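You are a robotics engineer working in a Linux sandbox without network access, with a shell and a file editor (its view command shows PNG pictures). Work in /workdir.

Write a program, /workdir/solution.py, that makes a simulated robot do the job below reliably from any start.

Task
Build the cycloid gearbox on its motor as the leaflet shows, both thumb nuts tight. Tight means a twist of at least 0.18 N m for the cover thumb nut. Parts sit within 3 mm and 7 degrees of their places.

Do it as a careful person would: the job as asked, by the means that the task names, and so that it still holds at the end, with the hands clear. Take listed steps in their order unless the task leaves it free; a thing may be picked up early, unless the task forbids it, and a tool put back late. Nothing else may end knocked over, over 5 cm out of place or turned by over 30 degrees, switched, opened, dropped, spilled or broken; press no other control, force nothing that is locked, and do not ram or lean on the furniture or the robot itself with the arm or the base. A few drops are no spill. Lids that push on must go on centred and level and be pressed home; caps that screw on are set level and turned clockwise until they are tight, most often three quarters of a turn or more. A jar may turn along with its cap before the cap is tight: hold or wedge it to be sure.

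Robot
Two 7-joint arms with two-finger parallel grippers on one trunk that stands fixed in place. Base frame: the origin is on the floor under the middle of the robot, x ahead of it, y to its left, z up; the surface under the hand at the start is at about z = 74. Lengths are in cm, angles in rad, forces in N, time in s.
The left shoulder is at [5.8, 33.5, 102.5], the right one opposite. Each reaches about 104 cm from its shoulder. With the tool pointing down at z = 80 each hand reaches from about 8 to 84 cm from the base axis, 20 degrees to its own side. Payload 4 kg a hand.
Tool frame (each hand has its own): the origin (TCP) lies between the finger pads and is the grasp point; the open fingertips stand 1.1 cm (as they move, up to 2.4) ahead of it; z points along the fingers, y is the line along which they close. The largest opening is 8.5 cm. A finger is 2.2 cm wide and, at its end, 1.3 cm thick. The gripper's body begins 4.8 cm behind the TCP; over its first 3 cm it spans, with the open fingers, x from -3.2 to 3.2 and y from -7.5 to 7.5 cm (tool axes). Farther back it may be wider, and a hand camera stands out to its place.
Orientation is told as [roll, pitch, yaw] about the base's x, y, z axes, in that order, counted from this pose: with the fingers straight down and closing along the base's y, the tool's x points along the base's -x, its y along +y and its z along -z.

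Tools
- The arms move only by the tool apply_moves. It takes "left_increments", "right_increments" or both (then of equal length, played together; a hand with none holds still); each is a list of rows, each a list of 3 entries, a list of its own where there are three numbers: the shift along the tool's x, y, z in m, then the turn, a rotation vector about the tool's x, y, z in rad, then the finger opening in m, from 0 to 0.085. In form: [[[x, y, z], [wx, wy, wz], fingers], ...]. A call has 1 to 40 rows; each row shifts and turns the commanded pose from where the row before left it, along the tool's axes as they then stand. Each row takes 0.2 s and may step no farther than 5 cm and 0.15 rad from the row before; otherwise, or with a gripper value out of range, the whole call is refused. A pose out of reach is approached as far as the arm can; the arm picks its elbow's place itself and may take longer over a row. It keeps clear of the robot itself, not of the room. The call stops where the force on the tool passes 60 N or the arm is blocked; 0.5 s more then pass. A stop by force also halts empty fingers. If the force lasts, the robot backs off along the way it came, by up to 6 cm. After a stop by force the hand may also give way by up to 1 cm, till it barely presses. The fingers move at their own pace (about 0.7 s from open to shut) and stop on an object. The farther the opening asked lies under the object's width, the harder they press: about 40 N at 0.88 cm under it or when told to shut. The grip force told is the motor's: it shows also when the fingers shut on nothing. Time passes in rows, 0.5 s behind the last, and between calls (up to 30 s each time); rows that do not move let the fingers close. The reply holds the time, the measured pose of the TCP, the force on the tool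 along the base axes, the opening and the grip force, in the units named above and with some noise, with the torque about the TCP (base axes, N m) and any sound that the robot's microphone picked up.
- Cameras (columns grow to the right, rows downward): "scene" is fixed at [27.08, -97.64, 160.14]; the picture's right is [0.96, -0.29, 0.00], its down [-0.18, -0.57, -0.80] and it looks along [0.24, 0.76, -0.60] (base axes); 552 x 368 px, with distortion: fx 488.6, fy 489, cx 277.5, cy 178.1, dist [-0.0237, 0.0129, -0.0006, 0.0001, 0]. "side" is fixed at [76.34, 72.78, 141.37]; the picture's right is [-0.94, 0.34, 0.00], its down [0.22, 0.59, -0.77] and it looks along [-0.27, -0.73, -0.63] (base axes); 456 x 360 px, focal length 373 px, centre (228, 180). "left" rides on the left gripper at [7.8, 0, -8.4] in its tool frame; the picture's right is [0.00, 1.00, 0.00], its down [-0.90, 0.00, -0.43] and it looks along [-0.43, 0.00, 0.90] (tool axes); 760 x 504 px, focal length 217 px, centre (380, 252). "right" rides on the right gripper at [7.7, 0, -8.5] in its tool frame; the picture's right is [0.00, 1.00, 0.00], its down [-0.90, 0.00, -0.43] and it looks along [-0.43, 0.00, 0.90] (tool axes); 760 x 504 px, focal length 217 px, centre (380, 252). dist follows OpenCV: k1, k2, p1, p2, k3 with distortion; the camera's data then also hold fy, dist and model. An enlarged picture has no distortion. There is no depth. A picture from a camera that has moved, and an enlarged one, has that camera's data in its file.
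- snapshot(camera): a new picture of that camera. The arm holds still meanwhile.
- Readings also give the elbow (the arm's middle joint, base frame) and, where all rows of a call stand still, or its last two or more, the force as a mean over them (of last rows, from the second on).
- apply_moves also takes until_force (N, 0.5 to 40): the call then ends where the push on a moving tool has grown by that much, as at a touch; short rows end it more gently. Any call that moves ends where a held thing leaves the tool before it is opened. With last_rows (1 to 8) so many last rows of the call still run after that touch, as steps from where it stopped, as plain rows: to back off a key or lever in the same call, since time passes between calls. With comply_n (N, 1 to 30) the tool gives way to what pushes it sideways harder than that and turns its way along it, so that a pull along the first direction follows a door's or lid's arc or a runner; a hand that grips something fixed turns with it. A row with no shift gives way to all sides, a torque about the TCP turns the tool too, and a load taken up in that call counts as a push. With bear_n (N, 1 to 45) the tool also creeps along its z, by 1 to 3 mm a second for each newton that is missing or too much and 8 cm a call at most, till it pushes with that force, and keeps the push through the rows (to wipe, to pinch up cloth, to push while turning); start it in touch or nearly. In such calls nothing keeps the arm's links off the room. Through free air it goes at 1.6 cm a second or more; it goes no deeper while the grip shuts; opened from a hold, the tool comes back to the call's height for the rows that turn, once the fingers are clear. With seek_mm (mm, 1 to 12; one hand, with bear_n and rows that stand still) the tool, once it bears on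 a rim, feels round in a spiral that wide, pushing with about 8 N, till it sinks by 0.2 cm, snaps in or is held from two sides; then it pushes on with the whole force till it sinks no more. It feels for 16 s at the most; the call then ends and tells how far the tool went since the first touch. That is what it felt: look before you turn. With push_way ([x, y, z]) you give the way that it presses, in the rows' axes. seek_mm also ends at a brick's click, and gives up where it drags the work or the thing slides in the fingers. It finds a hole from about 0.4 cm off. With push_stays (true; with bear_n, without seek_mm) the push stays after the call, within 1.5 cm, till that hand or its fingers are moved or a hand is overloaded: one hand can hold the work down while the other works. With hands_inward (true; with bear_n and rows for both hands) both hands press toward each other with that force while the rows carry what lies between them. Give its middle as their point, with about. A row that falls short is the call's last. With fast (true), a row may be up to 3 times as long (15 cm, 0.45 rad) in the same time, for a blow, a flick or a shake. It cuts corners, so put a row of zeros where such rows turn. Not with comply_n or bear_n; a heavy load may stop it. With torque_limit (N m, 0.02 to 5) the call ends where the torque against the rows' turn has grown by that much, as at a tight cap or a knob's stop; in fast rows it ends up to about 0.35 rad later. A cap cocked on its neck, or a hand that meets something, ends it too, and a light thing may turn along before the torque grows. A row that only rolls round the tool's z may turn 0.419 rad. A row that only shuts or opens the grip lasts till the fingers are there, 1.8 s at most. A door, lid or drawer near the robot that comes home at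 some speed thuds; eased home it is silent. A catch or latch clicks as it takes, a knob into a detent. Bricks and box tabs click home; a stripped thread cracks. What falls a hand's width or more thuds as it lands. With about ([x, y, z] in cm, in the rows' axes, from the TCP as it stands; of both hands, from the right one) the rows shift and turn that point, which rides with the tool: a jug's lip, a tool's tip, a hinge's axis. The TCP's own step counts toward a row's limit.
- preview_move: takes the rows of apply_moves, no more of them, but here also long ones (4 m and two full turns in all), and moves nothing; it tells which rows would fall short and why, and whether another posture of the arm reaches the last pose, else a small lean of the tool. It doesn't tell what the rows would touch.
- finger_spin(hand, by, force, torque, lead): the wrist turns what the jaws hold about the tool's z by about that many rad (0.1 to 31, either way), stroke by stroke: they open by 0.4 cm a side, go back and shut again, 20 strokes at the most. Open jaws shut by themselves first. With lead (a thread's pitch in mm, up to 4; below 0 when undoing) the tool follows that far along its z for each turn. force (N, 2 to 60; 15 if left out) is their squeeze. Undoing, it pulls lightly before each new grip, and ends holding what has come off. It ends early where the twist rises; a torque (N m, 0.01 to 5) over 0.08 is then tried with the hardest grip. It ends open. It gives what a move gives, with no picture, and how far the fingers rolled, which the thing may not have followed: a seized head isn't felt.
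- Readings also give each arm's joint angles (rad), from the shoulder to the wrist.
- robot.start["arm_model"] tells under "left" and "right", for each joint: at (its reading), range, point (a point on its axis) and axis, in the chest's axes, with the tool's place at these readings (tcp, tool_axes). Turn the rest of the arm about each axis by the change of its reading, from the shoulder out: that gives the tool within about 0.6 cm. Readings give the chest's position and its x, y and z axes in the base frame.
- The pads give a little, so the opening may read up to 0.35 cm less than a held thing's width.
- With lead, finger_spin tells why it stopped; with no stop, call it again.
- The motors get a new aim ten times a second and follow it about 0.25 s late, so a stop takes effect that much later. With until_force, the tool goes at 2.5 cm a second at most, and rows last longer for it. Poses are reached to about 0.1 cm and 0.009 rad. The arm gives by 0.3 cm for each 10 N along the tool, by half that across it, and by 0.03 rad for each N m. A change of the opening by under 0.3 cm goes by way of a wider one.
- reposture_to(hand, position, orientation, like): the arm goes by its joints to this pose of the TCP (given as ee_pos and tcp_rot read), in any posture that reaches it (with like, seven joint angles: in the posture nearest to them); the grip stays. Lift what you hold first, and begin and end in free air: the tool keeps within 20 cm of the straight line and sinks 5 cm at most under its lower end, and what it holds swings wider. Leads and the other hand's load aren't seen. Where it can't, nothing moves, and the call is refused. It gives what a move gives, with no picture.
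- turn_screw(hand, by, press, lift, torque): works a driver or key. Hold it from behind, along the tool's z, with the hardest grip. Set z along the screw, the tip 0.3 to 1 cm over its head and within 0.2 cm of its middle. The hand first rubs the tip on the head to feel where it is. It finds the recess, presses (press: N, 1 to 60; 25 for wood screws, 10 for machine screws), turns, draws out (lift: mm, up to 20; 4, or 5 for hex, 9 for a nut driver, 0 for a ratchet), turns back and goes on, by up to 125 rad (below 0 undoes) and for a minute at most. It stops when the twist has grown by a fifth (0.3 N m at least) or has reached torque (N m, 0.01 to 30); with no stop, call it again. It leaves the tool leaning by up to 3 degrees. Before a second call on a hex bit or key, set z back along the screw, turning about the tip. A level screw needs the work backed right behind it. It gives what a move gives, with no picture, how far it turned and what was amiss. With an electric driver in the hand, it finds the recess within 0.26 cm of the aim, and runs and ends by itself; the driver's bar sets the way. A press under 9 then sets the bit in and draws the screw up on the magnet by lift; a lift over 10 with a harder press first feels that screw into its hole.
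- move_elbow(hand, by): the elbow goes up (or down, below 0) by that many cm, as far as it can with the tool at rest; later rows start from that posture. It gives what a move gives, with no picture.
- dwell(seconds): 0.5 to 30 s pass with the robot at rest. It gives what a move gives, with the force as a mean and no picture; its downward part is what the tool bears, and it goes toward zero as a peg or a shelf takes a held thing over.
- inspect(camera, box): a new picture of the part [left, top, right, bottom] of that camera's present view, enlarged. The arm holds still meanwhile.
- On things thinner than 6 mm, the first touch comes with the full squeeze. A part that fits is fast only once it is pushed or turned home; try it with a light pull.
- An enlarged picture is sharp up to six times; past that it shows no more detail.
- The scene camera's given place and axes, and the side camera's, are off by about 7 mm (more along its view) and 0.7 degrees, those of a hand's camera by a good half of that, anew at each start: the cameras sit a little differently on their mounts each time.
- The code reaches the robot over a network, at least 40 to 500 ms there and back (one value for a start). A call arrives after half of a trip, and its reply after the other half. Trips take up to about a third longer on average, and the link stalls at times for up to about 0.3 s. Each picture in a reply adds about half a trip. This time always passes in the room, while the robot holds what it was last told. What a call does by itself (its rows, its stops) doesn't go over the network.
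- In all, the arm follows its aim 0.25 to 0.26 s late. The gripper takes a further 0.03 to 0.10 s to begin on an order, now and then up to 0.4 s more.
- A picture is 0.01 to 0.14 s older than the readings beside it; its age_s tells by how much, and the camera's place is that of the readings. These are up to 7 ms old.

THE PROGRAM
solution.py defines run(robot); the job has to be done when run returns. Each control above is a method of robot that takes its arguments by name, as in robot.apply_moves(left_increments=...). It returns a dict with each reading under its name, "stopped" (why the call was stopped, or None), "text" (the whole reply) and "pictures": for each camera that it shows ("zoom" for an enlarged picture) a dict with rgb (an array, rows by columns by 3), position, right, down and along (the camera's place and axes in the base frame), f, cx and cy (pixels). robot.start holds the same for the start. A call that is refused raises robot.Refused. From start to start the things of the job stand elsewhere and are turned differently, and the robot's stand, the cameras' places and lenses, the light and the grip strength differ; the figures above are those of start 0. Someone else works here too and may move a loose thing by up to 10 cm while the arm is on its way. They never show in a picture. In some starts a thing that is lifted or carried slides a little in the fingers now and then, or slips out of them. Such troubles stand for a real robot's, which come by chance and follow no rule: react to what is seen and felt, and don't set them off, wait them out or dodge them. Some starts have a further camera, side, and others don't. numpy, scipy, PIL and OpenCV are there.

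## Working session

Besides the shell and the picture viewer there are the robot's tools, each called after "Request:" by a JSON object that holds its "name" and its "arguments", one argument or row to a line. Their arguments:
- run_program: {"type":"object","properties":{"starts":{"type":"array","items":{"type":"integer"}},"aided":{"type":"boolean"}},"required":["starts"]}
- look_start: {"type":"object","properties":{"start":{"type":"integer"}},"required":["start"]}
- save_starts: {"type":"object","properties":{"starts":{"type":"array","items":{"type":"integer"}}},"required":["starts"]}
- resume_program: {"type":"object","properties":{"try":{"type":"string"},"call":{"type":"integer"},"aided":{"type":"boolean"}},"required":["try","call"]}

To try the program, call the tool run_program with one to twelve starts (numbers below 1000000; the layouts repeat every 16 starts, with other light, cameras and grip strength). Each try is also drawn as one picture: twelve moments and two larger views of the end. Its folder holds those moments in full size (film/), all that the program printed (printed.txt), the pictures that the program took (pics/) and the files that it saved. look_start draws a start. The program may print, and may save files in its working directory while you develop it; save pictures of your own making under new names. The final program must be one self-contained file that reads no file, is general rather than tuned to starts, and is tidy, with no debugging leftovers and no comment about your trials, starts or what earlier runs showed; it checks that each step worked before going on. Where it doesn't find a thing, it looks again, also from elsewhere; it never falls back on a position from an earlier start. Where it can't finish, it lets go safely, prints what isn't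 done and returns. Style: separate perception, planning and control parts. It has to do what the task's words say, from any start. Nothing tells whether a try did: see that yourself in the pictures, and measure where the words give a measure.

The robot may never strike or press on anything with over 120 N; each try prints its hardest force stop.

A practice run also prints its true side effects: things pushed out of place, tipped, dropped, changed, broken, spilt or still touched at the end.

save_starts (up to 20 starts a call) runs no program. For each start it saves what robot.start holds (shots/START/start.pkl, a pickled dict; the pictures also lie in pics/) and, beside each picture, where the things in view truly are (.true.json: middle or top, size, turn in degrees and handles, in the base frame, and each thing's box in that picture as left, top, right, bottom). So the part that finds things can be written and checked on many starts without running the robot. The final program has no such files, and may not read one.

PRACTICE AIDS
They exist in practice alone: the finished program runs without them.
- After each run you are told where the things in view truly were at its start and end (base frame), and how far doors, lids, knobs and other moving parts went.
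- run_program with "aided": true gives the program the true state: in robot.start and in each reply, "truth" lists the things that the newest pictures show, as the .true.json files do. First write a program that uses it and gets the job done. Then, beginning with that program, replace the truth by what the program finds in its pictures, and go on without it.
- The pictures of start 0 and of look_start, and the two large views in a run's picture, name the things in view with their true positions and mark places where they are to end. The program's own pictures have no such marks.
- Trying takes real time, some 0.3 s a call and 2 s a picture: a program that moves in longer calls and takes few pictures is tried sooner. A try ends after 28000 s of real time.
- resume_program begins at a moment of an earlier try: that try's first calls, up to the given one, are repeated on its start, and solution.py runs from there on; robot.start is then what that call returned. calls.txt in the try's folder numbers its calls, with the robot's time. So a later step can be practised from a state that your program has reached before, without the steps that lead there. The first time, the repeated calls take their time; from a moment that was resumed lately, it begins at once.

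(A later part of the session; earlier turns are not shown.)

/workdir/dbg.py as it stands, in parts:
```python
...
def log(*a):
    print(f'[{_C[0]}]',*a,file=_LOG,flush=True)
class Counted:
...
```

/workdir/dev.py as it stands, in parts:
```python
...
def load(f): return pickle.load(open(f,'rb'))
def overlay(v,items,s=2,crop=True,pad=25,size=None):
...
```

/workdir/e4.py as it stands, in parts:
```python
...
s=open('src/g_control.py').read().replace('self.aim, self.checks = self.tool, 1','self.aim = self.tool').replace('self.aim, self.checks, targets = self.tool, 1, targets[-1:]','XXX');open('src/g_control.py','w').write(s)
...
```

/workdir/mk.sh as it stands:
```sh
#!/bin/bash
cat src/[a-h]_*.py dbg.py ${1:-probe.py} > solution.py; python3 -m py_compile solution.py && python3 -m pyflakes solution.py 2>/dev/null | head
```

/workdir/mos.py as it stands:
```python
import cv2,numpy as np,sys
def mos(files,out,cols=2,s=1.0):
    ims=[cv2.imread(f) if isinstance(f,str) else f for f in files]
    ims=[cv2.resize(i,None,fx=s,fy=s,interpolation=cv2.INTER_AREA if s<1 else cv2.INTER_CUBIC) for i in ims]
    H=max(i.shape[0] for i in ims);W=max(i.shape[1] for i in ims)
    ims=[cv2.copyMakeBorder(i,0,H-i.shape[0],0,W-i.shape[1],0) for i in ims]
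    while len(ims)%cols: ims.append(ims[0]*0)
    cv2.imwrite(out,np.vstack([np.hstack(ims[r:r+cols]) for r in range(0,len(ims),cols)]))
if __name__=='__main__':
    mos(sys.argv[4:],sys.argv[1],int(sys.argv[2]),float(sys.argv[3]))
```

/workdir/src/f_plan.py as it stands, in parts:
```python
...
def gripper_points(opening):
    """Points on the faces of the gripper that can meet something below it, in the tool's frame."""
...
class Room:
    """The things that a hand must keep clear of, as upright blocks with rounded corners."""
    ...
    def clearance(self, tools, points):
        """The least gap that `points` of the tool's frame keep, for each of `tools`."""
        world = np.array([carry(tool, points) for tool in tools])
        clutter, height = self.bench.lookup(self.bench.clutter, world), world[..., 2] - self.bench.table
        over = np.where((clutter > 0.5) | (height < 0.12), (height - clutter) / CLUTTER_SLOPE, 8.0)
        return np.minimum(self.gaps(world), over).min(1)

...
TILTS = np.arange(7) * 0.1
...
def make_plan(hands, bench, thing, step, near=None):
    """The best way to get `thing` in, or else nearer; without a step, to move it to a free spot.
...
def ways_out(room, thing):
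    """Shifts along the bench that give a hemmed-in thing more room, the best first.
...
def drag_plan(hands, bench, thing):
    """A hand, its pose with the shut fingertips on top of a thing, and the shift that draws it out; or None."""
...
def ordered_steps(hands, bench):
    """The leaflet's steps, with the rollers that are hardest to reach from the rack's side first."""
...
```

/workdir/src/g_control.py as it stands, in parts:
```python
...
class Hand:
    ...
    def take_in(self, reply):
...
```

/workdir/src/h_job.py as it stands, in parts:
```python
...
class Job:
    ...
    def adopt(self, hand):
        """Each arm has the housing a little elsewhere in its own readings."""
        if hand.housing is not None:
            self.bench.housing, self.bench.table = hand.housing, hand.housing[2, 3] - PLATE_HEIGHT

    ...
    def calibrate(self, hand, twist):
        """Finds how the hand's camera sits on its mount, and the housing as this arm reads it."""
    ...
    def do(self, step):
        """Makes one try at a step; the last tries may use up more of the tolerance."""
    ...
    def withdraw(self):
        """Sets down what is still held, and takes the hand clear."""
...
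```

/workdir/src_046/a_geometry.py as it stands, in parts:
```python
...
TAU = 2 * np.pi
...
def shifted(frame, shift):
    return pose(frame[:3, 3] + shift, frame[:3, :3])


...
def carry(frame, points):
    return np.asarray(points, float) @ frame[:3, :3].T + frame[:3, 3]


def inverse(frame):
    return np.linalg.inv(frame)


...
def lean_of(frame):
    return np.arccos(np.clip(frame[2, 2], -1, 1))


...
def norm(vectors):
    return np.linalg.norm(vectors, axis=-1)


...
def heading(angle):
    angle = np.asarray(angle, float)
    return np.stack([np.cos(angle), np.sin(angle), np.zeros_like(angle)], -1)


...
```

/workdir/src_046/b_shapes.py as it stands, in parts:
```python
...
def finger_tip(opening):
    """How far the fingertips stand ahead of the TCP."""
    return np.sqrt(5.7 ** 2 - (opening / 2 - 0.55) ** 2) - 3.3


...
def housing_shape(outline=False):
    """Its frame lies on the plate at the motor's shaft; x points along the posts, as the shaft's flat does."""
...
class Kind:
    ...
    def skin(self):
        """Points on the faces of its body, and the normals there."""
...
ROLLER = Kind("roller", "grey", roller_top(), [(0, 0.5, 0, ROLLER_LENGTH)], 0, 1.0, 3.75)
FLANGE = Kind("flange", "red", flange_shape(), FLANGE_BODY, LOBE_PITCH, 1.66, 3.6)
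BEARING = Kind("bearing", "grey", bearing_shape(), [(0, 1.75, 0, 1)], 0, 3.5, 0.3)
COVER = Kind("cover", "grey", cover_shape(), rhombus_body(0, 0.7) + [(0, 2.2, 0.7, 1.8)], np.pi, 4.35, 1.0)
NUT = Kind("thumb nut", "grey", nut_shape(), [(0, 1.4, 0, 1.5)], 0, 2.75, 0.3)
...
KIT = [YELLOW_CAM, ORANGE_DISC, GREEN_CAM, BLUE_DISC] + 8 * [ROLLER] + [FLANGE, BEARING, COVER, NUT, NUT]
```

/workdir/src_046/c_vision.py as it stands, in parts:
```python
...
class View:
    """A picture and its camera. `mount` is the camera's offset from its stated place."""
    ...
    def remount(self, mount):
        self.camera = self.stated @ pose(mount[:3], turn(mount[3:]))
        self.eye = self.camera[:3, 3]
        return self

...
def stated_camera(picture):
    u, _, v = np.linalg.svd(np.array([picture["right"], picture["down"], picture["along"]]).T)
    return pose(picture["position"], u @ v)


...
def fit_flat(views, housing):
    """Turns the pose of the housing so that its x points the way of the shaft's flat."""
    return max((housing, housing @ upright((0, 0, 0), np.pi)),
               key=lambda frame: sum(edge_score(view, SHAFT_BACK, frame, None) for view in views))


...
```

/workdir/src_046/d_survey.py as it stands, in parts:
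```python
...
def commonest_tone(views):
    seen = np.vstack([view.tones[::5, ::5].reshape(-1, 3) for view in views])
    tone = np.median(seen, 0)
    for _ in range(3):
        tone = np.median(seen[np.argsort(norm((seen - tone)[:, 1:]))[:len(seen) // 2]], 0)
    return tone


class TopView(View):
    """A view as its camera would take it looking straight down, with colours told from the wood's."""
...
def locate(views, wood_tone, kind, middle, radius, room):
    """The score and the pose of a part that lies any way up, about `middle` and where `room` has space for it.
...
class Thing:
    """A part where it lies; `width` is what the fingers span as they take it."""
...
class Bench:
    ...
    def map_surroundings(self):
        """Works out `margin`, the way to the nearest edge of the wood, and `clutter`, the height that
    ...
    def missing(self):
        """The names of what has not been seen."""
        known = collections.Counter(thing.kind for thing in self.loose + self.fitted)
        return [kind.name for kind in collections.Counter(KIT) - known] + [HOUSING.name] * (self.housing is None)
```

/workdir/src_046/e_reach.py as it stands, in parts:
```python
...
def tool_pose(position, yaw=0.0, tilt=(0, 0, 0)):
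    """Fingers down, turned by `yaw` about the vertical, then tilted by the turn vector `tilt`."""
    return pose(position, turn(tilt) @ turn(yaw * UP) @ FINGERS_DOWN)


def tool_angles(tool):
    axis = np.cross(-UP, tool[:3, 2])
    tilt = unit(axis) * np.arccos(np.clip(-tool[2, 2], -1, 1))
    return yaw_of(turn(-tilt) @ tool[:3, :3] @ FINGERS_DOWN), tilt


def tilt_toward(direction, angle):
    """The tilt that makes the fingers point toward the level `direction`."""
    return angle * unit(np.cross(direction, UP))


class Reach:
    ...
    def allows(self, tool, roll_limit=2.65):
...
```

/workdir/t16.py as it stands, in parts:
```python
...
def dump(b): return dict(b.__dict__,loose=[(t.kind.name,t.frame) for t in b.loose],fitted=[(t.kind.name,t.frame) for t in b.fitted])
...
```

```bash
cd /workdir && sed -n 200,320p src/d_survey.py; sed -n 1,75p src/c_vision.py; ls runs/046_start122/pics | grep png | head -40 | tr '\n' ' '; cat probe_edge.py | head -50
```

```text
    def __init__(self):
        self.table = TABLE_HEIGHT
        self.housing = self.rack = None
        self.loose, self.fitted = [], []
        self.bumps, self.refuted = [], []
        self.wood = np.zeros(self.GRID.shape[:2], bool)
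        self.clutter = np.zeros(self.GRID.shape[:2], np.float32)
        self.margin = np.zeros(self.GRID.shape[:2], np.float32)

    def take_in(self, tops, but=None):
        """Updates the bench from wide views, for all kinds `but` one."""
        found = sorted((sighting for top in tops for sighting in sightings(top) if sighting.kind is not but),
                       key=lambda sighting: -sighting.score)
        if self.housing is None:
            self.housing = next((sighting.frame for sighting in found if sighting.kind is HOUSING), None)
        if self.rack is None:
            self.find_rack(tops)
        ground = np.dstack([self.GRID, np.full(self.GRID.shape[:2], self.table)])
        for top in tops:
            pixels, open_wood = top.project(ground), large_regions(top.wood, 150 / top.grain ** 2)
            self.wood |= top.shows(pixels) & (sample(open_wood.astype(np.float32), pixels) > 0.99)
        seen = []
        for _, kind, frame in found:
            distinct = all(distance(frame, thing.frame) > kind.radius + 0.5 for thing in seen if thing.kind is kind)
            room = KIT.count(kind) - sum(thing.kind is kind for thing in seen + self.fitted)
            if distinct and room > 0 and (self.housing is None or distance(frame, self.housing) > 5.0):
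                seen.append(self.note(kind, frame, seen))
        self.map_surroundings()

    def map_surroundings(self):
        """Works out `margin`, the way to the nearest edge of the wood, and `clutter`, the height that
        foreign things on the bench are taken to have."""
        for thing in self.loose + [Thing(HOUSING, self.housing)] * (self.housing is not None):
            self.wood |= norm(self.GRID - thing.frame[:2, 3]) < thing.kind.radius + 1.0
        _, labels, boxes, _ = cv2.connectedComponentsWithStats((~self.wood).astype(np.uint8), connectivity=4)
        foreign = ~self.wood & (boxes[:, 2:4].max(1) * self.CELL > 12)[labels]
        bare = cv2.morphologyEx((~foreign).astype(np.uint8), cv2.MORPH_OPEN, np.ones((23, 23)))
        bare = large_regions(bare, 300 / self.CELL ** 2).astype(np.uint8)
        self.margin = self.CELL * cv2.distanceTransform(bare, cv2.DIST_L2, 5)
        if bare.any():
            bench = cv2.fillConvexPoly(np.zeros_like(bare), cv2.convexHull(cv2.findNonZero(bare)), 1)
            depth = self.CELL * cv2.distanceTransform(1 - bare, cv2.DIST_L2, 5)
            self.clutter = CLUTTER_SLOPE * np.maximum(depth - self.CELL, 0) * bench

    def note(self, kind, frame, taken):
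        """Files a sighting under the thing that it shows, which may be a new one."""
        others = [thing for thing in self.loose if thing.kind is kind and thing not in taken]
        thing = min(others, key=lambda other: distance(other.frame, frame), default=None)
        unknown = KIT.count(kind) - sum(other.kind is kind for other in self.loose + self.fitted)
        if thing is None or (unknown > 0 and distance(thing.frame, frame) > 3.0):
            thing = Thing(kind, frame)
            self.loose.append(thing)
        thing.frame = frame
        return thing

    def find_rack(self, tops):
        level = self.table + RACK_FLOOR + ROLLER_LENGTH
        rack, count = max((fit_rack(roller_tops(top, level), self.table) for top in tops), key=lambda fit: fit[1])
        if count >= 6:
            self.rack = rack
            self.loose += [Thing(ROLLER, rack @ pose(slot)) for slot in RACK_SLOTS]

    def things(self, without=None):
        """All that is known to be there, with its pose in the base frame."""
        things = [thing for thing in self.loose if thing is not without]
        things += [Thing(thing.kind, self.housing @ thing.frame) for thing in self.fitted if thing is not without]
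        return things + [Thing(HOUSING, self.housing)] * (self.housing is not None)

    def loosen(self, count):
        """Counts the parts last fitted as loose things that lie on the housing."""
        for thing in [self.fitted.pop() for _ in range(count)]:
            self.loose.append(Thing(thing.kind, self.housing @ thing.frame))

    def neighbour_of(self, thing):
        """The loose thing that crowds `thing` most, if any does."""
        def gap(other):
            return norm(carry(other.frame, other.kind.skin[0]) - carry(thing.frame, thing.kind.tumbled.middle)).min()

        return min((other for other in self.loose if other is not thing and gap(other) < 5.0), key=gap, default=None)

    def floor_of(self, thing):
        """The height on which a thing stands upright, on the bench or in the rack; None if it does not."""
        racked = thing.kind is ROLLER and distance(thing.frame, self.rack) < 8
        floors = self.table + np.array([0, RACK_FLOOR * racked])
        gaps = np.abs(thing.frame[2, 3] - floors)
        return floors[gaps.argmin()] if gaps.min() < 0.35 and lean_of(thing.frame) < 0.08 else None

    def strays(self, top, kind):
        """Where a wide view shows patches of the kind's colour that no known thing accounts for."""
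        least, most = STRAY_AREAS[kind]
        places = []
        for patch in top.patches([thing for thing in self.things() if thing.kind.colour == kind.colour]):
            if patch.colour == kind.colour and least < patch.area < most:
                low, high = (top.on_level(patch.middle, self.table + z) for z in (2.3, PLATE_HEIGHT + 2.5))
                if patch.wood > 0.25 and self.lookup(self.margin, low[None]) > 1:
                    places.append(low)
                if kind.colour != "grey" and norm((high - self.housing[:3, 3])[:2]) < 8:
                    places.append(high)
        return places

    def hiding_places(self):
        """Where a part is hard to tell from afar: on the housing, around its foot and on the rack."""
        return [*carry(self.housing, [(x, 0, 2.5) for x in (0, -4.5, 4.5)]),
                *carry(self.housing, [(x, y, 2.5 - PLATE_HEIGHT) for x in (-6, 0, 6) for y in (-5.5, 5.5)]),
                *carry(self.rack, [(x, 0, 2.5) for x in (0, -6, 6)])]

    def lookup(self, layer, points):
        """What one of the maps holds under points."""
        cells = np.moveaxis((points[..., :2] - self.GRID[0, 0]) / self.CELL, -1, 0)
        return map_coordinates(layer, cells, order=1, mode="nearest")

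    def missing(self):
        """The names of what has not been seen."""
        known = collections.Counter(thing.kind for thing in self.loose + self.fitted)
        return [kind.name for kind in collections.Counter(KIT) - known] + [HOUSING.name] * (self.housing is None)


# ======================================================================================
# Perception: pictures, and fitting the edges of a known shape to them
# ======================================================================================

class View:
    """A picture and its camera. `mount` is the camera's offset from its stated place."""

    def __init__(self, picture, mount=np.zeros(6), tool=None):
        self.rgb = picture["rgb"]
        self.focal = picture["f"]
        self.centre = np.array([picture["cx"], picture["cy"]]) - 0.5
        self.stated = stated_camera(picture)
        self.tool = tool
        self.remount(mount)
        self._tones = None

    def remount(self, mount):
        self.camera = self.stated @ pose(mount[:3], turn(mount[3:]))
        self.eye = self.camera[:3, 3]
        return self

    def project(self, points):
        local = (np.asarray(points, float) - self.eye) @ self.camera[:3, :3]
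        return self.centre + self.focal * local[..., :2] / np.maximum(local[..., 2:], 1e-3)

    def rays(self, pixels):
        flat = (np.asarray(pixels, float) - self.centre) / self.focal
        return np.concatenate([flat, np.ones_like(flat[..., :1])], -1) @ self.camera[:3, :3].T

    def on_level(self, pixels, height):
        rays = self.rays(pixels)
        return self.eye + rays * (height - self.eye[2]) / np.minimum(rays[..., 2:], -1e-3)

    def cm_per_pixel(self, point):
        return ((point - self.eye) @ self.camera[:3, 2]) / self.focal

    def shows(self, pixels, border=2):
        size = np.array(self.rgb.shape[1::-1])
        return np.all((pixels >= border) & (pixels < size - border), axis=-1)

    @property
    def tones(self):
        """Log brightness, red over green and blue over green; their steps ignore the light."""
        if self._tones is None:
            level = 0.15 * float(np.median(self.rgb)) + 5
            logs = np.log(cv2.GaussianBlur(self.rgb.astype(np.float32), (0, 0), 0.8) + level)
            red, green, blue = cv2.split(logs)
            self._tones = cv2.merge([(red + green + blue) / 3, red - green, blue - green])
        return self._tones


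def stated_camera(picture):
    u, _, v = np.linalg.svd(np.array([picture["right"], picture["down"], picture["along"]]).T)
    return pose(picture["position"], u @ v)


def sample(image, pixels):
    pixels = np.asarray(pixels, np.float32)
    return cv2.remap(image, pixels[..., 0], pixels[..., 1], cv2.INTER_LINEAR,
                     borderMode=cv2.BORDER_REPLICATE)


class Outline:
    """The edges of a shape that a view can show with the shape at a given pose."""

    def __init__(self, view, shape, frame, grip=None, screens=()):
        eye = carry(inverse(frame), view.eye)
        points, tangents, sides, polar = shape.edges_from(eye)
        world = carry(frame, points)
        pixels = view.project(world)
        keep = view.shows(pixels, 4)
        if grip is not None:
            keep &= ~behind_fingers(view, world, grip)
        for screen, place in screens:
            back = inverse(place)
000_left.png 000_right.png 000_scene.png 000_side.png 006_zoom.png 008_zoom.png 011_zoom.png 014_zoom.png 018_zoom.png 021_zoom.png 024_zoom.png 026_zoom.png 029_zoom.png 031_zoom.png 034_zoom.png 036_zoom.png 039_zoom.png 041_zoom.png 045_zoom.png 048_zoom.png 050_zoom.png 053_zoom.png 055_zoom.png 058_zoom.png 060_zoom.png 063_zoom.png 067_zoom.png 082_zoom.png 090_zoom.png 100_zoom.png 103_zoom.png 112_zoom.png 126_zoom.png 128_zoom.png 132_zoom.png 147_zoom.png 155_zoom.png 175_zoom.png 178_zoom.png 186_zoom.png def _stand(job,step):
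    """runs fit, but ends with the part in hand instead of putting it in"""
    Job.put_in=lambda self,hand,step: None
    return job.fit(step)[0]
def _drops(robot):
    job=Job(robot);job.begin();b=job.bench
    rng=np.random.default_rng(int(abs(b.housing[0,3]*1000+b.housing[1,3]*7777))%100000)
    S={s.kind:s for s in STEPS};gone=set()
    order=[BEARING,BEARING,COVER,BEARING,ORANGE_DISC,BEARING,COVER,BEARING]
    for n,kind in enumerate(order):
        if kind in gone: continue
        try:
            hand=_stand(job,S[kind]);thing=hand.held
            for _ in range(3000):
                p=np.array([rng.uniform(66,86),b.housing[1,3]+rng.uniform(-25,30),b.table+(rng.uniform(4,6.5) if kind is BEARING else rng.uniform(9,15))])
                tilt=rng.uniform(1.38,1.5) if kind is BEARING else rng.uniform(.3,.9)
                be=hand.reach.bearing(p);tool=tool_pose(p,be+3*hand.reach.sign+rng.uniform(-1,1),tilt_toward(heading(be+rng.uniform(-.8,.8)),tilt))
                if hand.reach.allows(tool) and hand.reach.allows(raised(tool,4)) and Room(b,thing).clearance([tool],hand.points(8.5))[0]>.6 and b.lookup(b.margin,p[None])[0]>9: break
            else: log('no pose');job.put_aside(hand);continue
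            job.go(hand,tool)
            log('== DROP',n,kind.name,p,round(tilt,2))
            thing.frame=hand.part;hand.let_go(open_for(thing)+1);hand.call('dwell',seconds=3)
            job.recover(Lost(thing,'was dropped'))
            hand=_stand(job,S[kind]);log('== RECOVERED',n,kind.name)
            job.put_aside(hand)
        except (Trouble,Unfinished) as t:
            log('== FAILED',n,kind.name,t);gone.add(kind)
            try: job.withdraw()
            except Exception as e: log(e)
def run(robot):
    try: _drops(Counted(robot))
    except Exception:
        import traceback;log(traceback.format_exc());raise
```

```bash
cd /workdir && cat > t53.py <<'EOF'
exec(open('dev.py').read())
import base64,zlib
R='/workdir/runs/046_start122/pics/'
st=load('shots/122/start.pkl')
class RB: 
    start=st;Refused=Exception
job=Job(RB)
def PV(n,hand):
    d=json.load(open(R+f'{n:03d}_zoom.json'));d['rgb']=cv2.imread(R+f'{n:03d}_zoom.png')[:,:,::-1].copy()
    return View(d,hand.mount,stated_camera(d)@inverse(hand.camera_on_tool))
r,l=job.hands;b=job.bench
vr=[PV(n,r) for n in (6,8,11,14)];vl=[PV(n,l) for n in (18,21)]
r.wood_tone=commonest_tone(vr);l.wood_tone=commonest_tone(vl)
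b.take_in([TopView(v,b.table,r.wood_tone) for v in vr]+[TopView(v,b.table,l.wood_tone) for v in vl])
print(b.missing(),b.housing,b.rack)
for hand,ns in ((l,(24,26,29,31,34,36,39,41)),(r,(45,48,50,53,55,58,60,63))):
    views=[PV(n,hand) for n in ns]
    mount,housing,miss=calibrate(views,housing_shape(),b.housing)
    hand.mount,hand.housing=mount,fit_flat([v.remount(mount) for v in views],housing);job.adopt(hand)
    print(hand.side,mount,miss,hand.housing[:3,3])
steps=ordered_steps(job.hands,b)
rollers=[t for t in b.loose if t.kind is ROLLER]
keep=min(rollers,key=lambda t:norm(t.frame[:2,3]-[56.2,-39.9]));print(keep.frame[:3,3])
b.loose=[t for t in b.loose if t.kind in (FLANGE,BEARING,COVER,NUT)]+[keep]
b.fitted=[Thing(s.kind,s.seat) for s in steps[:10]]
print([(b.housing@s.seat)[:2,3] for s in steps[10:12]])
import os
ns=sorted(int(f[:3]) for f in os.listdir(R) if f.endswith('zoom.png'));print(ns[-8:])
views=[PV(n,r) for n in ns[-3:]]
score,frame=locate(views,r.wood_tone,ROLLER,np.array([51,-4.5,b.table+2.3]),3.3+.2*ROLLER.radius,Room(b))
print(score,frame,np.degrees(lean_of(frame)))
S=dict(bench=dict(dbg for dbg in dict(table=b.table,housing=b.housing,rack=b.rack,wood=b.wood,loose=[(t.kind.name,t.frame) for t in b.loose]).items()),
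 hands=[dict(mount=h.mount,housing=h.housing,wood_tone=h.wood_tone,camera_on_tool=h.camera_on_tool,lens=h.lens) for h in job.hands],arm=st['arm_model'],frame=frame)
pickle.dump(S,open('s122.pkl','wb'))
th=Thing(ROLLER,frame);b.loose.append(th)
import time;t=time.time()
print(make_plan(job.hands,b,th,steps[10]),time.time()-t)
print(ways_out(Room(b,th),th))
t=time.time();p=drag_plan(job.hands,b,th);print(time.time()-t)
if p:
    print(p[0].side,p[1][:3,3],tool_angles(p[1]),p[2])
    th.frame=shifted(th.frame,p[2]);q=make_plan(job.hands,b,th,steps[10]);print(q and (q.merit,q.hand.side,q.grasp[:3,3]))
cv2.imwrite('m.png',np.hstack([overlay(v,[(ROLLER.tumbled,frame)],s=1,pad=120,size=480)[:400,:400] for v in views]))
EOF
python3 t53.py
```

```text
[] [[ 0.    -1.     0.    58.253]
 [ 1.     0.     0.    -6.063]
 [ 0.     0.     1.    80.2  ]
 [ 0.     0.     0.     1.   ]] [[ -0.225   0.974   0.     55.049]
 [ -0.974  -0.225   0.    -33.282]
 [  0.      0.      1.     74.   ]
 [  0.      0.      0.      1.   ]]
left [-0.28   0.276 -0.243  0.003  0.003 -0.002] 0.5245055205606814 [58.401 -5.993 80.129]
right [ 0.051 -0.08  -0.03   0.001  0.    -0.007] 0.6020812501578162 [58.326 -5.973 80.125]
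[ 56.066 -39.983  74.6  ]
[array([55.026, -5.974]), array([55.994, -8.307])]
[510, 512, 514, 516, 520, 523, 525, 527]
0.5961035490036011 [[ 0.868  0.324 -0.375 51.909]
 [ 0.352  0.131  0.927 -6.604]
 [ 0.35  -0.937  0.    74.425]
 [ 0.     0.     0.     1.   ]] 89.99994935111488
None 5.207817792892456
[array([-3.378,  8.342,  0.   ]), array([-3.003,  7.415,  0.   ]), array([-3.753,  9.269,  0.   ]), array([-4.129, 10.196,  0.   ]), array([-2.627,  6.488,  0.   ]), array([-4.504, 11.123,  0.   ]), array([-2.252,  5.561,  0.   ]), array([-1.877,  4.634,  0.   ]), array([-1.501,  3.708,  0.   ]), array([-1.126,  2.781,  0.   ]), array([-0.751,  1.854,  0.   ])]
59.09973382949829Traceback (most recent call last):
  File "/workdir/t53.py", line 43, in <module>
    cv2.imwrite('m.png',np.hstack([overlay(v,[(ROLLER.tumbled,frame)],s=1,pad=120,size=480)[:400,:400] for v in views]))
                        ~~~~~~~~~^^^^^^^^^^^^^^^^^^^^^^^^^^^^^^^^^^^^^^^^^^^^^^^^^^^^^^^^^^^^^^^^^^^^^^^^^^^^^^^^^^^^^^
    return _nx.concatenate(arrs, 1, dtype=dtype, casting=casting)
           ~~~~~~~~~~~~~~~^^^^^^^^^^^^^^^^^^^^^^^^^^^^^^^^^^^^^^^
ValueError: all the input array dimensions except for the concatenation axis must match exactly, but along dimension 0, the array at index 0 has size 387 and the array at index 1 has size 400
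```

```bash
cd /workdir && grep -n "^[A-Z_]* *=\|^[A-Z_, ]* *=" src/b_shapes.py | head -50; grep -n "def finger_tip" -A6 src/*.py; cat > t54.py <<'EOF'
exec(open('dev.py').read())
S=load('s122.pkl');st=load('shots/122/start.pkl')
class RB: start=st;Refused=Exception
job=Job(RB);b=job.bench
KINDS={k.name:k for k in KIT}
for k,v in S['bench'].items(): setattr(b,k,v)
b.loose=[Thing(KINDS[n],f) for n,f in b.loose];b.map_surroundings()
steps=ordered_steps(job.hands,b);b.fitted=[Thing(s.kind,s.seat) for s in steps[:10]]
th=Thing(ROLLER,S['frame']);b.loose.append(th)
if __name__=='__main__' and len(sys.argv)>1:
    room=Room(b,th);skin=carry(th.frame,th.kind.skin[0]);top=skin[skin[:,2]>skin[:,2].max()-.05].mean(0);print(top,b.table);print(room.blocks)
    for tilt in TILTS:
        tools=[tool_pose((0,0,0),yaw,tilt_toward(heading(yaw),sign*tilt)) for yaw in np.arange(24)*TAU/24 for sign in (1,-1)]
        tools=[shifted(t,top-carry(t,(0,0,finger_tip(0.0)))) for t in tools]
        c=room.clearance(tools,gripper_points(0.0));print(tilt,np.sort(c)[::-1][:6],[sum(h.reach.allows(t) for t in tools) for h in job.hands])
EOF
python3 t54.py 1
```

```text
5:TABLE_HEIGHT = 74.0
6:ECCENTRICITY = 0.2
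7:LOBE_PITCH = TAU / 7
8:ROLLER_RING = 3.3
9:PIN_RING = 1.84
10:POST_OFFSET = 6.4
11:PLATE_HEIGHT = 6.2
12:POST_TOP = 3.75
13:STUD_TOP = 5.35
14:SHAFT_TOP = 3.0
15:ROLLER_LENGTH = 4.6
16:ROLLER_DEPTH = 1.0
17:BOARD_TOP = 0.8
18:RACK_TOP = 1.8
19:RACK_FLOOR = 0.6
20:RACK_SLOTS = np.array([[x, y, RACK_FLOOR] for x in (-6.3, -2.1, 2.1, 6.3) for y in (-2.5, 2.5)])
246:CAM_BODY = [(0, 1.1, 0, 1.2), (0, 1.3, 0, 0.15)]
247:FLANGE_BODY = [(0, 2.05, 0, 2.0), (0, 2.4, 2.0, 2.45), (0, 0.85, 2.45, 5.8)]
248:YELLOW_CAM = Kind("yellow cam", "yellow", cam_shape(-ECCENTRICITY), CAM_BODY, TAU, 2.2, 0.35)
249:GREEN_CAM = Kind("green cam", "green", cam_shape(ECCENTRICITY), CAM_BODY, TAU, 2.2, 0.35)
250:ORANGE_DISC = Kind("orange disc", "orange", disc_shape(True), [(0, 2.95, 0, 1)], LOBE_PITCH, 5.6, 0.25)
251:BLUE_DISC = Kind("blue disc", "blue", disc_shape(False), [(0, 2.95, 0, 1)], LOBE_PITCH, 5.6, 0.25)
252:ROLLER = Kind("roller", "grey", roller_top(), [(0, 0.5, 0, ROLLER_LENGTH)], 0, 1.0, 3.75)
253:FLANGE = Kind("flange", "red", flange_shape(), FLANGE_BODY, LOBE_PITCH, 1.66, 3.6)
254:BEARING = Kind("bearing", "grey", bearing_shape(), [(0, 1.75, 0, 1)], 0, 3.5, 0.3)
255:COVER = Kind("cover", "grey", cover_shape(), rhombus_body(0, 0.7) + [(0, 2.2, 0.7, 1.8)], np.pi, 4.35, 1.0)
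256:NUT = Kind("thumb nut", "grey", nut_shape(), [(0, 1.4, 0, 1.5)], 0, 2.75, 0.3)
257:HOUSING = Kind("housing", "grey", housing_shape(True), rhombus_body(-PLATE_HEIGHT, 0) + [(0, 0.4, 0, SHAFT_TOP)]
260:FLANGE_PINS, ROLLER_FOOT, SHAFT_BACK, NUT_HUB = flange_pins(), roller_foot(), shaft_back(), Shape(1.5).rim(0.8, 1.5)
261:CAMS, DISCS = (YELLOW_CAM, GREEN_CAM), (ORANGE_DISC, BLUE_DISC)
269:KIT = [YELLOW_CAM, ORANGE_DISC, GREEN_CAM, BLUE_DISC] + 8 * [ROLLER] + [FLANGE, BEARING, COVER, NUT, NUT]
src/b_shapes.py:23:def finger_tip(opening):
src/b_shapes.py-24-    """How far the fingertips stand ahead of the TCP."""
src/b_shapes.py-25-    return np.sqrt(5.7 ** 2 - (opening / 2 - 0.55) ** 2) - 3.3
src/b_shapes.py-26-
src/b_shapes.py-27-
src/b_shapes.py-28-class Shape:
src/b_shapes.py-29-    """The edges by which a thing is recognised, and the cylinders of it that hide edges."""
[51.061 -4.466 74.899] 73.92505615436802
[[ 58.326  -5.973  -1.57    8.6     6.1     0.     74.725]
 [ 55.049 -33.282  -1.798   8.6     4.6     0.     75.725]
 [ 69.727  14.357   0.      0.      0.      1.75   75.   ]
 [ 48.464  -6.634   0.      0.      0.      2.05   76.   ]
 [ 48.464  -6.634   0.      0.      0.      2.4    76.45 ]
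 [ 48.464  -6.634   0.      0.      0.      0.85   79.8  ]
 [ 71.508 -31.36    0.      0.      0.      1.2    74.7  ]
 [ 71.425 -29.228   0.      0.      0.      2.233  74.7  ]
 [ 71.341 -27.097   0.      0.      0.      3.267  74.7  ]
 [ 71.257 -24.965   0.      0.      0.      4.3    74.7  ]
 [ 71.173 -22.833   0.      0.      0.      3.267  74.7  ]
 [ 71.09  -20.702   0.      0.      0.      2.233  74.7  ]
 [ 71.006 -18.57    0.      0.      0.      1.2    74.7  ]
 [ 71.257 -24.965   0.      0.      0.      2.2    75.8  ]
 [ 62.071  36.08    0.      0.      0.      1.4    75.5  ]
 [ 64.981  27.26    0.      0.      0.      1.4    75.5  ]
 [ 56.066 -39.983   0.      0.      0.      0.5    79.2  ]
 [ 58.326  -6.173   0.      0.      0.      1.1    81.325]
 [ 58.326  -6.173   0.      0.      0.      1.3    80.275]
 [ 58.326  -6.173   0.      0.      0.      2.95   81.275]
 [ 58.326  -5.773   0.      0.      0.      1.1    82.525]
 [ 58.326  -5.773   0.      0.      0.      1.3    81.475]
 [ 58.326  -5.773   0.      0.      0.      2.95   82.475]
 [ 60.659  -3.639   0.      0.      0.      0.5    83.725]
 [ 61.626  -5.972   0.      0.      0.      0.5    83.725]
 [ 58.325  -2.673   0.      0.      0.      0.5    83.725]
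 [ 60.66   -8.306   0.      0.      0.      0.5    83.725]
 [ 55.992  -3.64    0.      0.      0.      0.5    83.725]
 [ 58.327  -9.273   0.      0.      0.      0.5    83.725]
 [ 58.324   0.427   0.      0.      0.      1.2    80.125]
 [ 58.325  -1.706   0.      0.      0.      2.233  80.125]
 [ 58.325  -3.84    0.      0.      0.      3.267  80.125]
 [ 58.326  -5.973   0.      0.      0.      4.3    80.125]
 [ 58.327  -8.106   0.      0.      0.      3.267  80.125]
 [ 58.328 -10.24    0.      0.      0.      2.233  80.125]
 [ 58.328 -12.373   0.      0.      0.      1.2    80.125]
 [ 58.326  -5.973   0.      0.      0.      0.4    83.125]
 [ 58.324   0.427   0.      0.      0.      0.8    83.875]
 [ 58.324   0.427   0.      0.      0.      0.5    85.475]
 [ 58.328 -12.373   0.      0.      0.      0.8    83.875]
 [ 58.328 -12.373   0.      0.      0.      0.5    85.475]]
0.0 [-0.395 -0.395 -0.395 -0.395 -0.427 -0.427] [np.int64(40), np.int64(40)]
0.1 [-0.221 -0.221 -0.362 -0.362 -0.424 -0.424] [np.int64(40), np.int64(41)]
0.2 [-0.335 -0.335 -0.359 -0.359 -0.524 -0.524] [np.int64(41), np.int64(41)]
0.30000000000000004 [-0.516 -0.516 -0.539 -0.539 -0.548 -0.548] [np.int64(40), np.int64(41)]
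0.4 [-0.518 -0.518 -0.554 -0.554 -0.573 -0.573] [np.int64(40), np.int64(38)]
0.5 [-0.365 -0.365 -0.48  -0.48  -0.519 -0.519] [np.int64(41), np.int64(33)]
0.6000000000000001 [-0.367 -0.367 -0.434 -0.434 -0.633 -0.633] [np.int64(38), np.int64(29)]
```

View /workdir/runs/046_start122/pics/527_zoom.png

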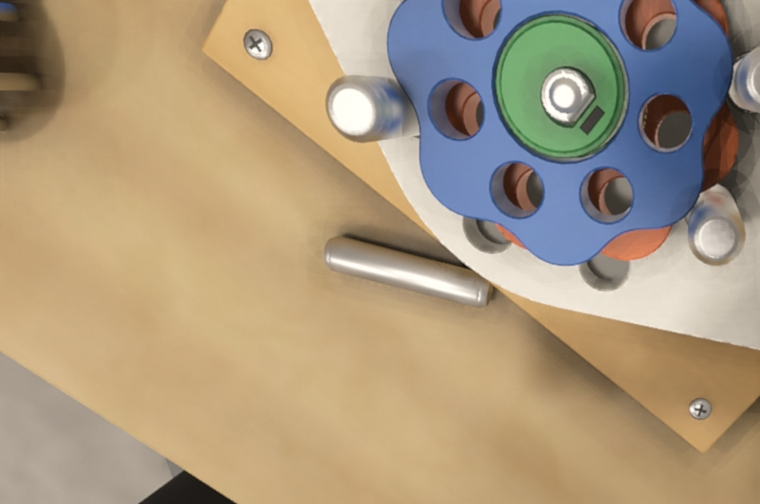

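```bash
cd /workdir && python3 - <<'EOF'
import pickle
S=pickle.load(open('s122.pkl','rb'))
for n,f in S['bench']['loose']:
    if n=='flange': f[:2,3]=48,7.6
pickle.dump(S,open('s122.pkl','wb'))
EOF
python3 t54.py 1 | tail -7; cat > t55.py <<'EOF'
exec(open('t54.py').read())
import time;t=time.time()
print(make_plan(job.hands,b,th,steps[10]),time.time()-t)
print(ways_out(Room(b,th),th))
t=time.time();p=drag_plan(job.hands,b,th);print(time.time()-t)
if p:
    print(p[0].side,p[1][:3,3],tool_angles(p[1]),p[2])
    th.frame=shifted(th.frame,p[2]);q=make_plan(job.hands,b,th,steps[10]);print(q and (q.merit,q.hand.side,q.grasp[:3,3]))
EOF
python3 t55.py
```

```text
0.0 [0.186 0.186 0.186 0.186 0.174 0.174] [np.int64(40), np.int64(40)]
0.1 [0.293 0.293 0.284 0.284 0.284 0.284] [np.int64(40), np.int64(41)]
0.2 [0.402 0.402 0.386 0.386 0.386 0.386] [np.int64(41), np.int64(41)]
0.30000000000000004 [0.512 0.512 0.469 0.469 0.469 0.469] [np.int64(40), np.int64(41)]
0.4 [0.621 0.621 0.554 0.554 0.554 0.554] [np.int64(40), np.int64(38)]
0.5 [0.716 0.716 0.639 0.639 0.639 0.639] [np.int64(41), np.int64(33)]
0.6000000000000001 [0.801 0.801 0.719 0.719 0.718 0.718] [np.int64(38), np.int64(29)]
None 6.201692819595337
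[array([-1.877,  4.634,  0.   ]), array([-2.252,  5.561,  0.   ]), array([-1.501,  3.708,  0.   ]), array([-1.126,  2.781,  0.   ]), array([-0.751,  1.854,  0.   ]), array([-2.627,  6.488,  0.   ])]
1.1023590564727783
left [51.061 -4.466 77.273] (np.float64(2.6179938779914944), array([ 0., -0.,  0.])) [-1.877  4.634  0.   ]
(np.float64(-0.11862077383153347), 'right', array([48.981,  0.625, 76.749]))
```

```bash
cd /workdir && python3 - <<'EOF'
import pickle,base64,zlib
S=pickle.load(open('s122.pkl','rb'))
blob=base64.b64encode(zlib.compress(pickle.dumps(S))).decode();print(len(blob))
open('probe_122.py','w').write(f'''
import base64,zlib
_S=pickle.loads(zlib.decompress(base64.b64decode("{blob}")))
def _go(robot):
    st=dict(robot.start);st['arm_model']=_S['arm']
    cam=dict(f=217,cx=380,cy=252,rgb=np.zeros((504,760,3),np.uint8),position=[0,0,0],right=[1,0,0],down=[0,1,0],along=[0,0,1])
    st['pictures']={{'left':cam,'right':cam}};robot.start=st
    job=Job(robot);b=job.bench;job.active=job.hands[0]
    for h,d in zip(job.hands,_S['hands']):
        for k,v in d.items(): setattr(h,k,v)
    KINDS={{k.name:k for k in KIT}}
    for k,v in _S['bench'].items(): setattr(b,k,v)
    b.loose=[Thing(KINDS[n],f) for n,f in b.loose];b.map_surroundings()
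    steps=ordered_steps(job.hands,b);b.fitted=[Thing(s.kind,s.seat) for s in steps[:10]]
    job.last_seen[ROLLER]=np.array([51,-4.5,74.5])
    while len(b.fitted)<len(steps):
        log('== step',len(b.fitted));job.do(steps[len(b.fitted)])
    job.withdraw();log('DONE')
def run(robot):
    try: _go(Counted(robot))
    except Exception:
        import traceback;log(traceback.format_exc());raise
''')
EOF
./mk.sh probe_122.py
```

```text
4028
```

Request:
{"name": "resume_program", "arguments": {
  "try": "046_start122",
  "call": 474
}}

```text
start 122: the program ran to its end; ended at 1861 s after 188 calls; force stops 0; side effects: gb cam1 on the floor; picture: runs/048_start122/film.png
truly, at the start (base frame, cm): yellow cam middle [61.4, 4.4, 74.6], turned 55.0 degrees; orange lobed disc middle [53.3, 25.5, 74.5], turned -165.0 degrees; green cam middle [75.0, -2.7, 74.6], turned -154.0 degrees; blue lobed disc middle [52.2, 7.7, 74.5], turned -9.0 degrees; ring roller middle [54.2, -26.5, 76.9], turned -103.0 degrees; ring roller middle [53.2, -30.6, 76.9], turned -103.0 degrees; ring roller middle [52.3, -34.7, 76.9], turned -103.0 degrees; ring roller middle [51.4, -38.8, 76.9], turned -103.0 degrees; ring roller middle [59.0, -27.6, 76.9], turned -103.0 degrees; ring roller middle [58.1, -31.7, 76.9], turned -103.0 degrees; ring roller middle [57.2, -35.8, 76.9], turned -103.0 degrees; ring roller middle [56.3, -39.9, 76.9], turned -103.0 degrees; output flange middle [48.4, -6.4, 76.9], turned 14.0 degrees; ball bearing middle [69.8, 14.6, 74.5], turned 39.0 degrees; gearbox cover middle [71.4, -24.8, 74.9], turned 92.0 degrees; cover thumb nut middle [62.0, 36.3, 74.7], turned 4.0 degrees
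truly, at the end (base frame, cm): yellow cam middle [58.4, -6.2, 80.8], turned -92.0 degrees; orange lobed disc middle [58.5, -6.2, 80.9], turned 167.0 degrees; green cam middle [70.7, -57.8, 1.2], turned -125.0 degrees; blue lobed disc middle [58.8, 10.4, 74.5], turned -41.0 degrees; ring roller middle [59.3, -2.7, 80.7], turned -123.0 degrees; ring roller middle [53.2, -30.6, 76.9], turned -103.0 degrees; ring roller middle [52.3, -34.7, 76.9], turned -102.0 degrees; ring roller middle [51.4, -38.8, 76.9], turned -102.0 degrees; ring roller middle [55.1, -6.0, 81.5], turned -66.0 degrees; ring roller middle [58.1, -31.7, 76.9], turned -103.0 degrees; ring roller middle [57.1, -35.8, 76.9], turned -102.0 degrees; ring roller middle [56.1, -8.4, 81.5], turned -133.0 degrees; output flange middle [58.4, -6.0, 83.5], turned 12.0 degrees; ball bearing middle [58.4, -6.0, 83.9], turned -28.0 degrees; gearbox cover middle [58.5, -6.0, 84.8], turned 90.0 degrees; cover thumb nut middle [58.4, 0.4, 85.4], turned -90.0 degrees
Trying again: the roller has slipped out of the fingers.
```

```bash
cd /workdir && ls runs | tail -3; grep -v "moved\|tap" runs/048_start122/log.txt | cut -c1-220 | head -40
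```

```text
046_start122
046_start123
048_start122
[0] == step 10
[3] wide 1 roller [array([ 82.7, -12.1,  76.2]), array([ 59.4, -29.6,  76.2]), array([ 53.2, -32.9,  76.2]), array([ 58.4, -34. ,  76.2]), array([ 52.2, -37.3,  76.2]), array([ 57.5, -38.4,  76.2])] true []
[10] locate [2, 3, 4] roller at [ 59.4 -29.6  76.2] 0.82 (array([ 58.93, -27.6 ,  76.83]), 0) true []
[10] plan right None [ 58.926 -27.602  80.675] -2.97 [-0. -0.  0.] None
[12] examine 5 roller 0.80 [ 58.915 -27.599  74.525] -0.0
[12] plan right None [ 58.915 -27.599  80.675] -2.97 [-0. -0.  0.] None
[18] grip 0.99 35.8 [-0.1  0.2  0.2] [0.045 0.009 0.045]
[19] STOP stopped in row 6 (right hand): the held thing left the tool; the commanded pose is now the measured one 0.01 [ 58.92 -27.53  84.73]
[19] TROUBLE the roller has slipped out of the fingers [ 58.92 -27.53  84.73] 0.01
[23] wide 6 roller [array([ 58.7, -27.7,  76.2]), array([ 52.5, -30.9,  76.2]), array([ 57.7, -32.1,  76.2]), array([ 51.5, -35.3,  76.2]), array([ 56.7, -36.5,  76.2]), array([ 50.5, -39.8,  76.2])] true []
[30] locate [7, 8, 9] roller at [ 58.7 -27.7  76.2] 0.82 (array([ 58.89, -27.56,  76.83]), 0) true []
[30] plan right None [ 58.889 -27.563  80.675] -2.97 [-0. -0.  0.] None
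[32] examine 10 roller 0.81 [ 58.893 -27.534  74.525] 0.0
[32] plan right None [ 58.893 -27.534  80.675] -2.97 [-0. -0.  0.] None
[39] grip 0.96 36.1 [-0.1 -0.5  1. ] [ 0.047 -0.026 -0.035]
[43] hold 11 0.72 [ 0.036 -0.089  0.     0.     0.008  0.   ] 0.96 abs [-0.018 -0.146  6.115]
[51] fitted 12 roller 0.78 [-0.022 -3.39  -1.   ] 120.0
[51] == step 11
[51] plan right None [ 56.066 -39.983  80.75 ] 3.09 [ 0. -0.  0.] None
[53] examine 13 roller 0.80 [ 56.137 -39.859  74.525] 0.0
[53] plan right None [ 56.137 -39.859  80.675] -3.14 [-0. -0.  0.] None
[58] grip 0.96 35.7 [-0.3 -1.6  2.1] [0.043 0.049 0.085]
[61] hold 14 0.72 [ 0.016 -0.067 -0.     0.     0.001 -0.   ] 0.96 abs [ 0.005 -0.018  6.235]
[70] fitted 15 roller 0.76 [ 2.336 -2.364 -1.   ] 60.0
[70] == step 12
[70] plan left None [48.29  -6.414 79.918] 2.75 [ 0. -0.  0.] None
[73] examine 16 flange 0.70 [48.343 -6.362 73.929] -0.0
[73] plan left None [48.343 -6.362 79.922] 2.79 [ 0.  0. -0.] None
[78] grip 1.65 35.8 [ 0.5 -0.3  1. ] [0.017 0.042 0.018]
[81] hold 17 0.77 [-0.039 -0.042  0.    -0.    -0.006  0.199] 1.65 abs [-0.029  0.003  6.011]
[83] hold 18 0.70 [ 0.003 -0.002 -0.    -0.     0.009  0.   ] 1.65 abs [-0.026  0.002  6.011]
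[89] fitted 19 flange 0.69 [-0.03  0.    0.4 ] -25.7
[89] == step 13
[89] plan left None [69.727 14.357 76.572] 2.79 [ 0. -0.  0.] None
[91] examine 20 bearing 0.88 [69.768 14.603 73.929] 0.0
[91] plan left None [69.768 14.603 76.501] 2.79 [-0. -0.  0.] None
[95] grip 3.49 35.7 [ 1.8 -0.2  0.4] [ 0.042 -0.043 -0.031]
[98] hold 21 0.76 [-0.003  0.038  0.     0.     0.    -0.   ] 3.49 abs [-0.068  0.017  2.541]
[103] fitted 22 bearing 0.84 [-0.145 -0.069  3.05 ] 22.5
[103] == step 14
```

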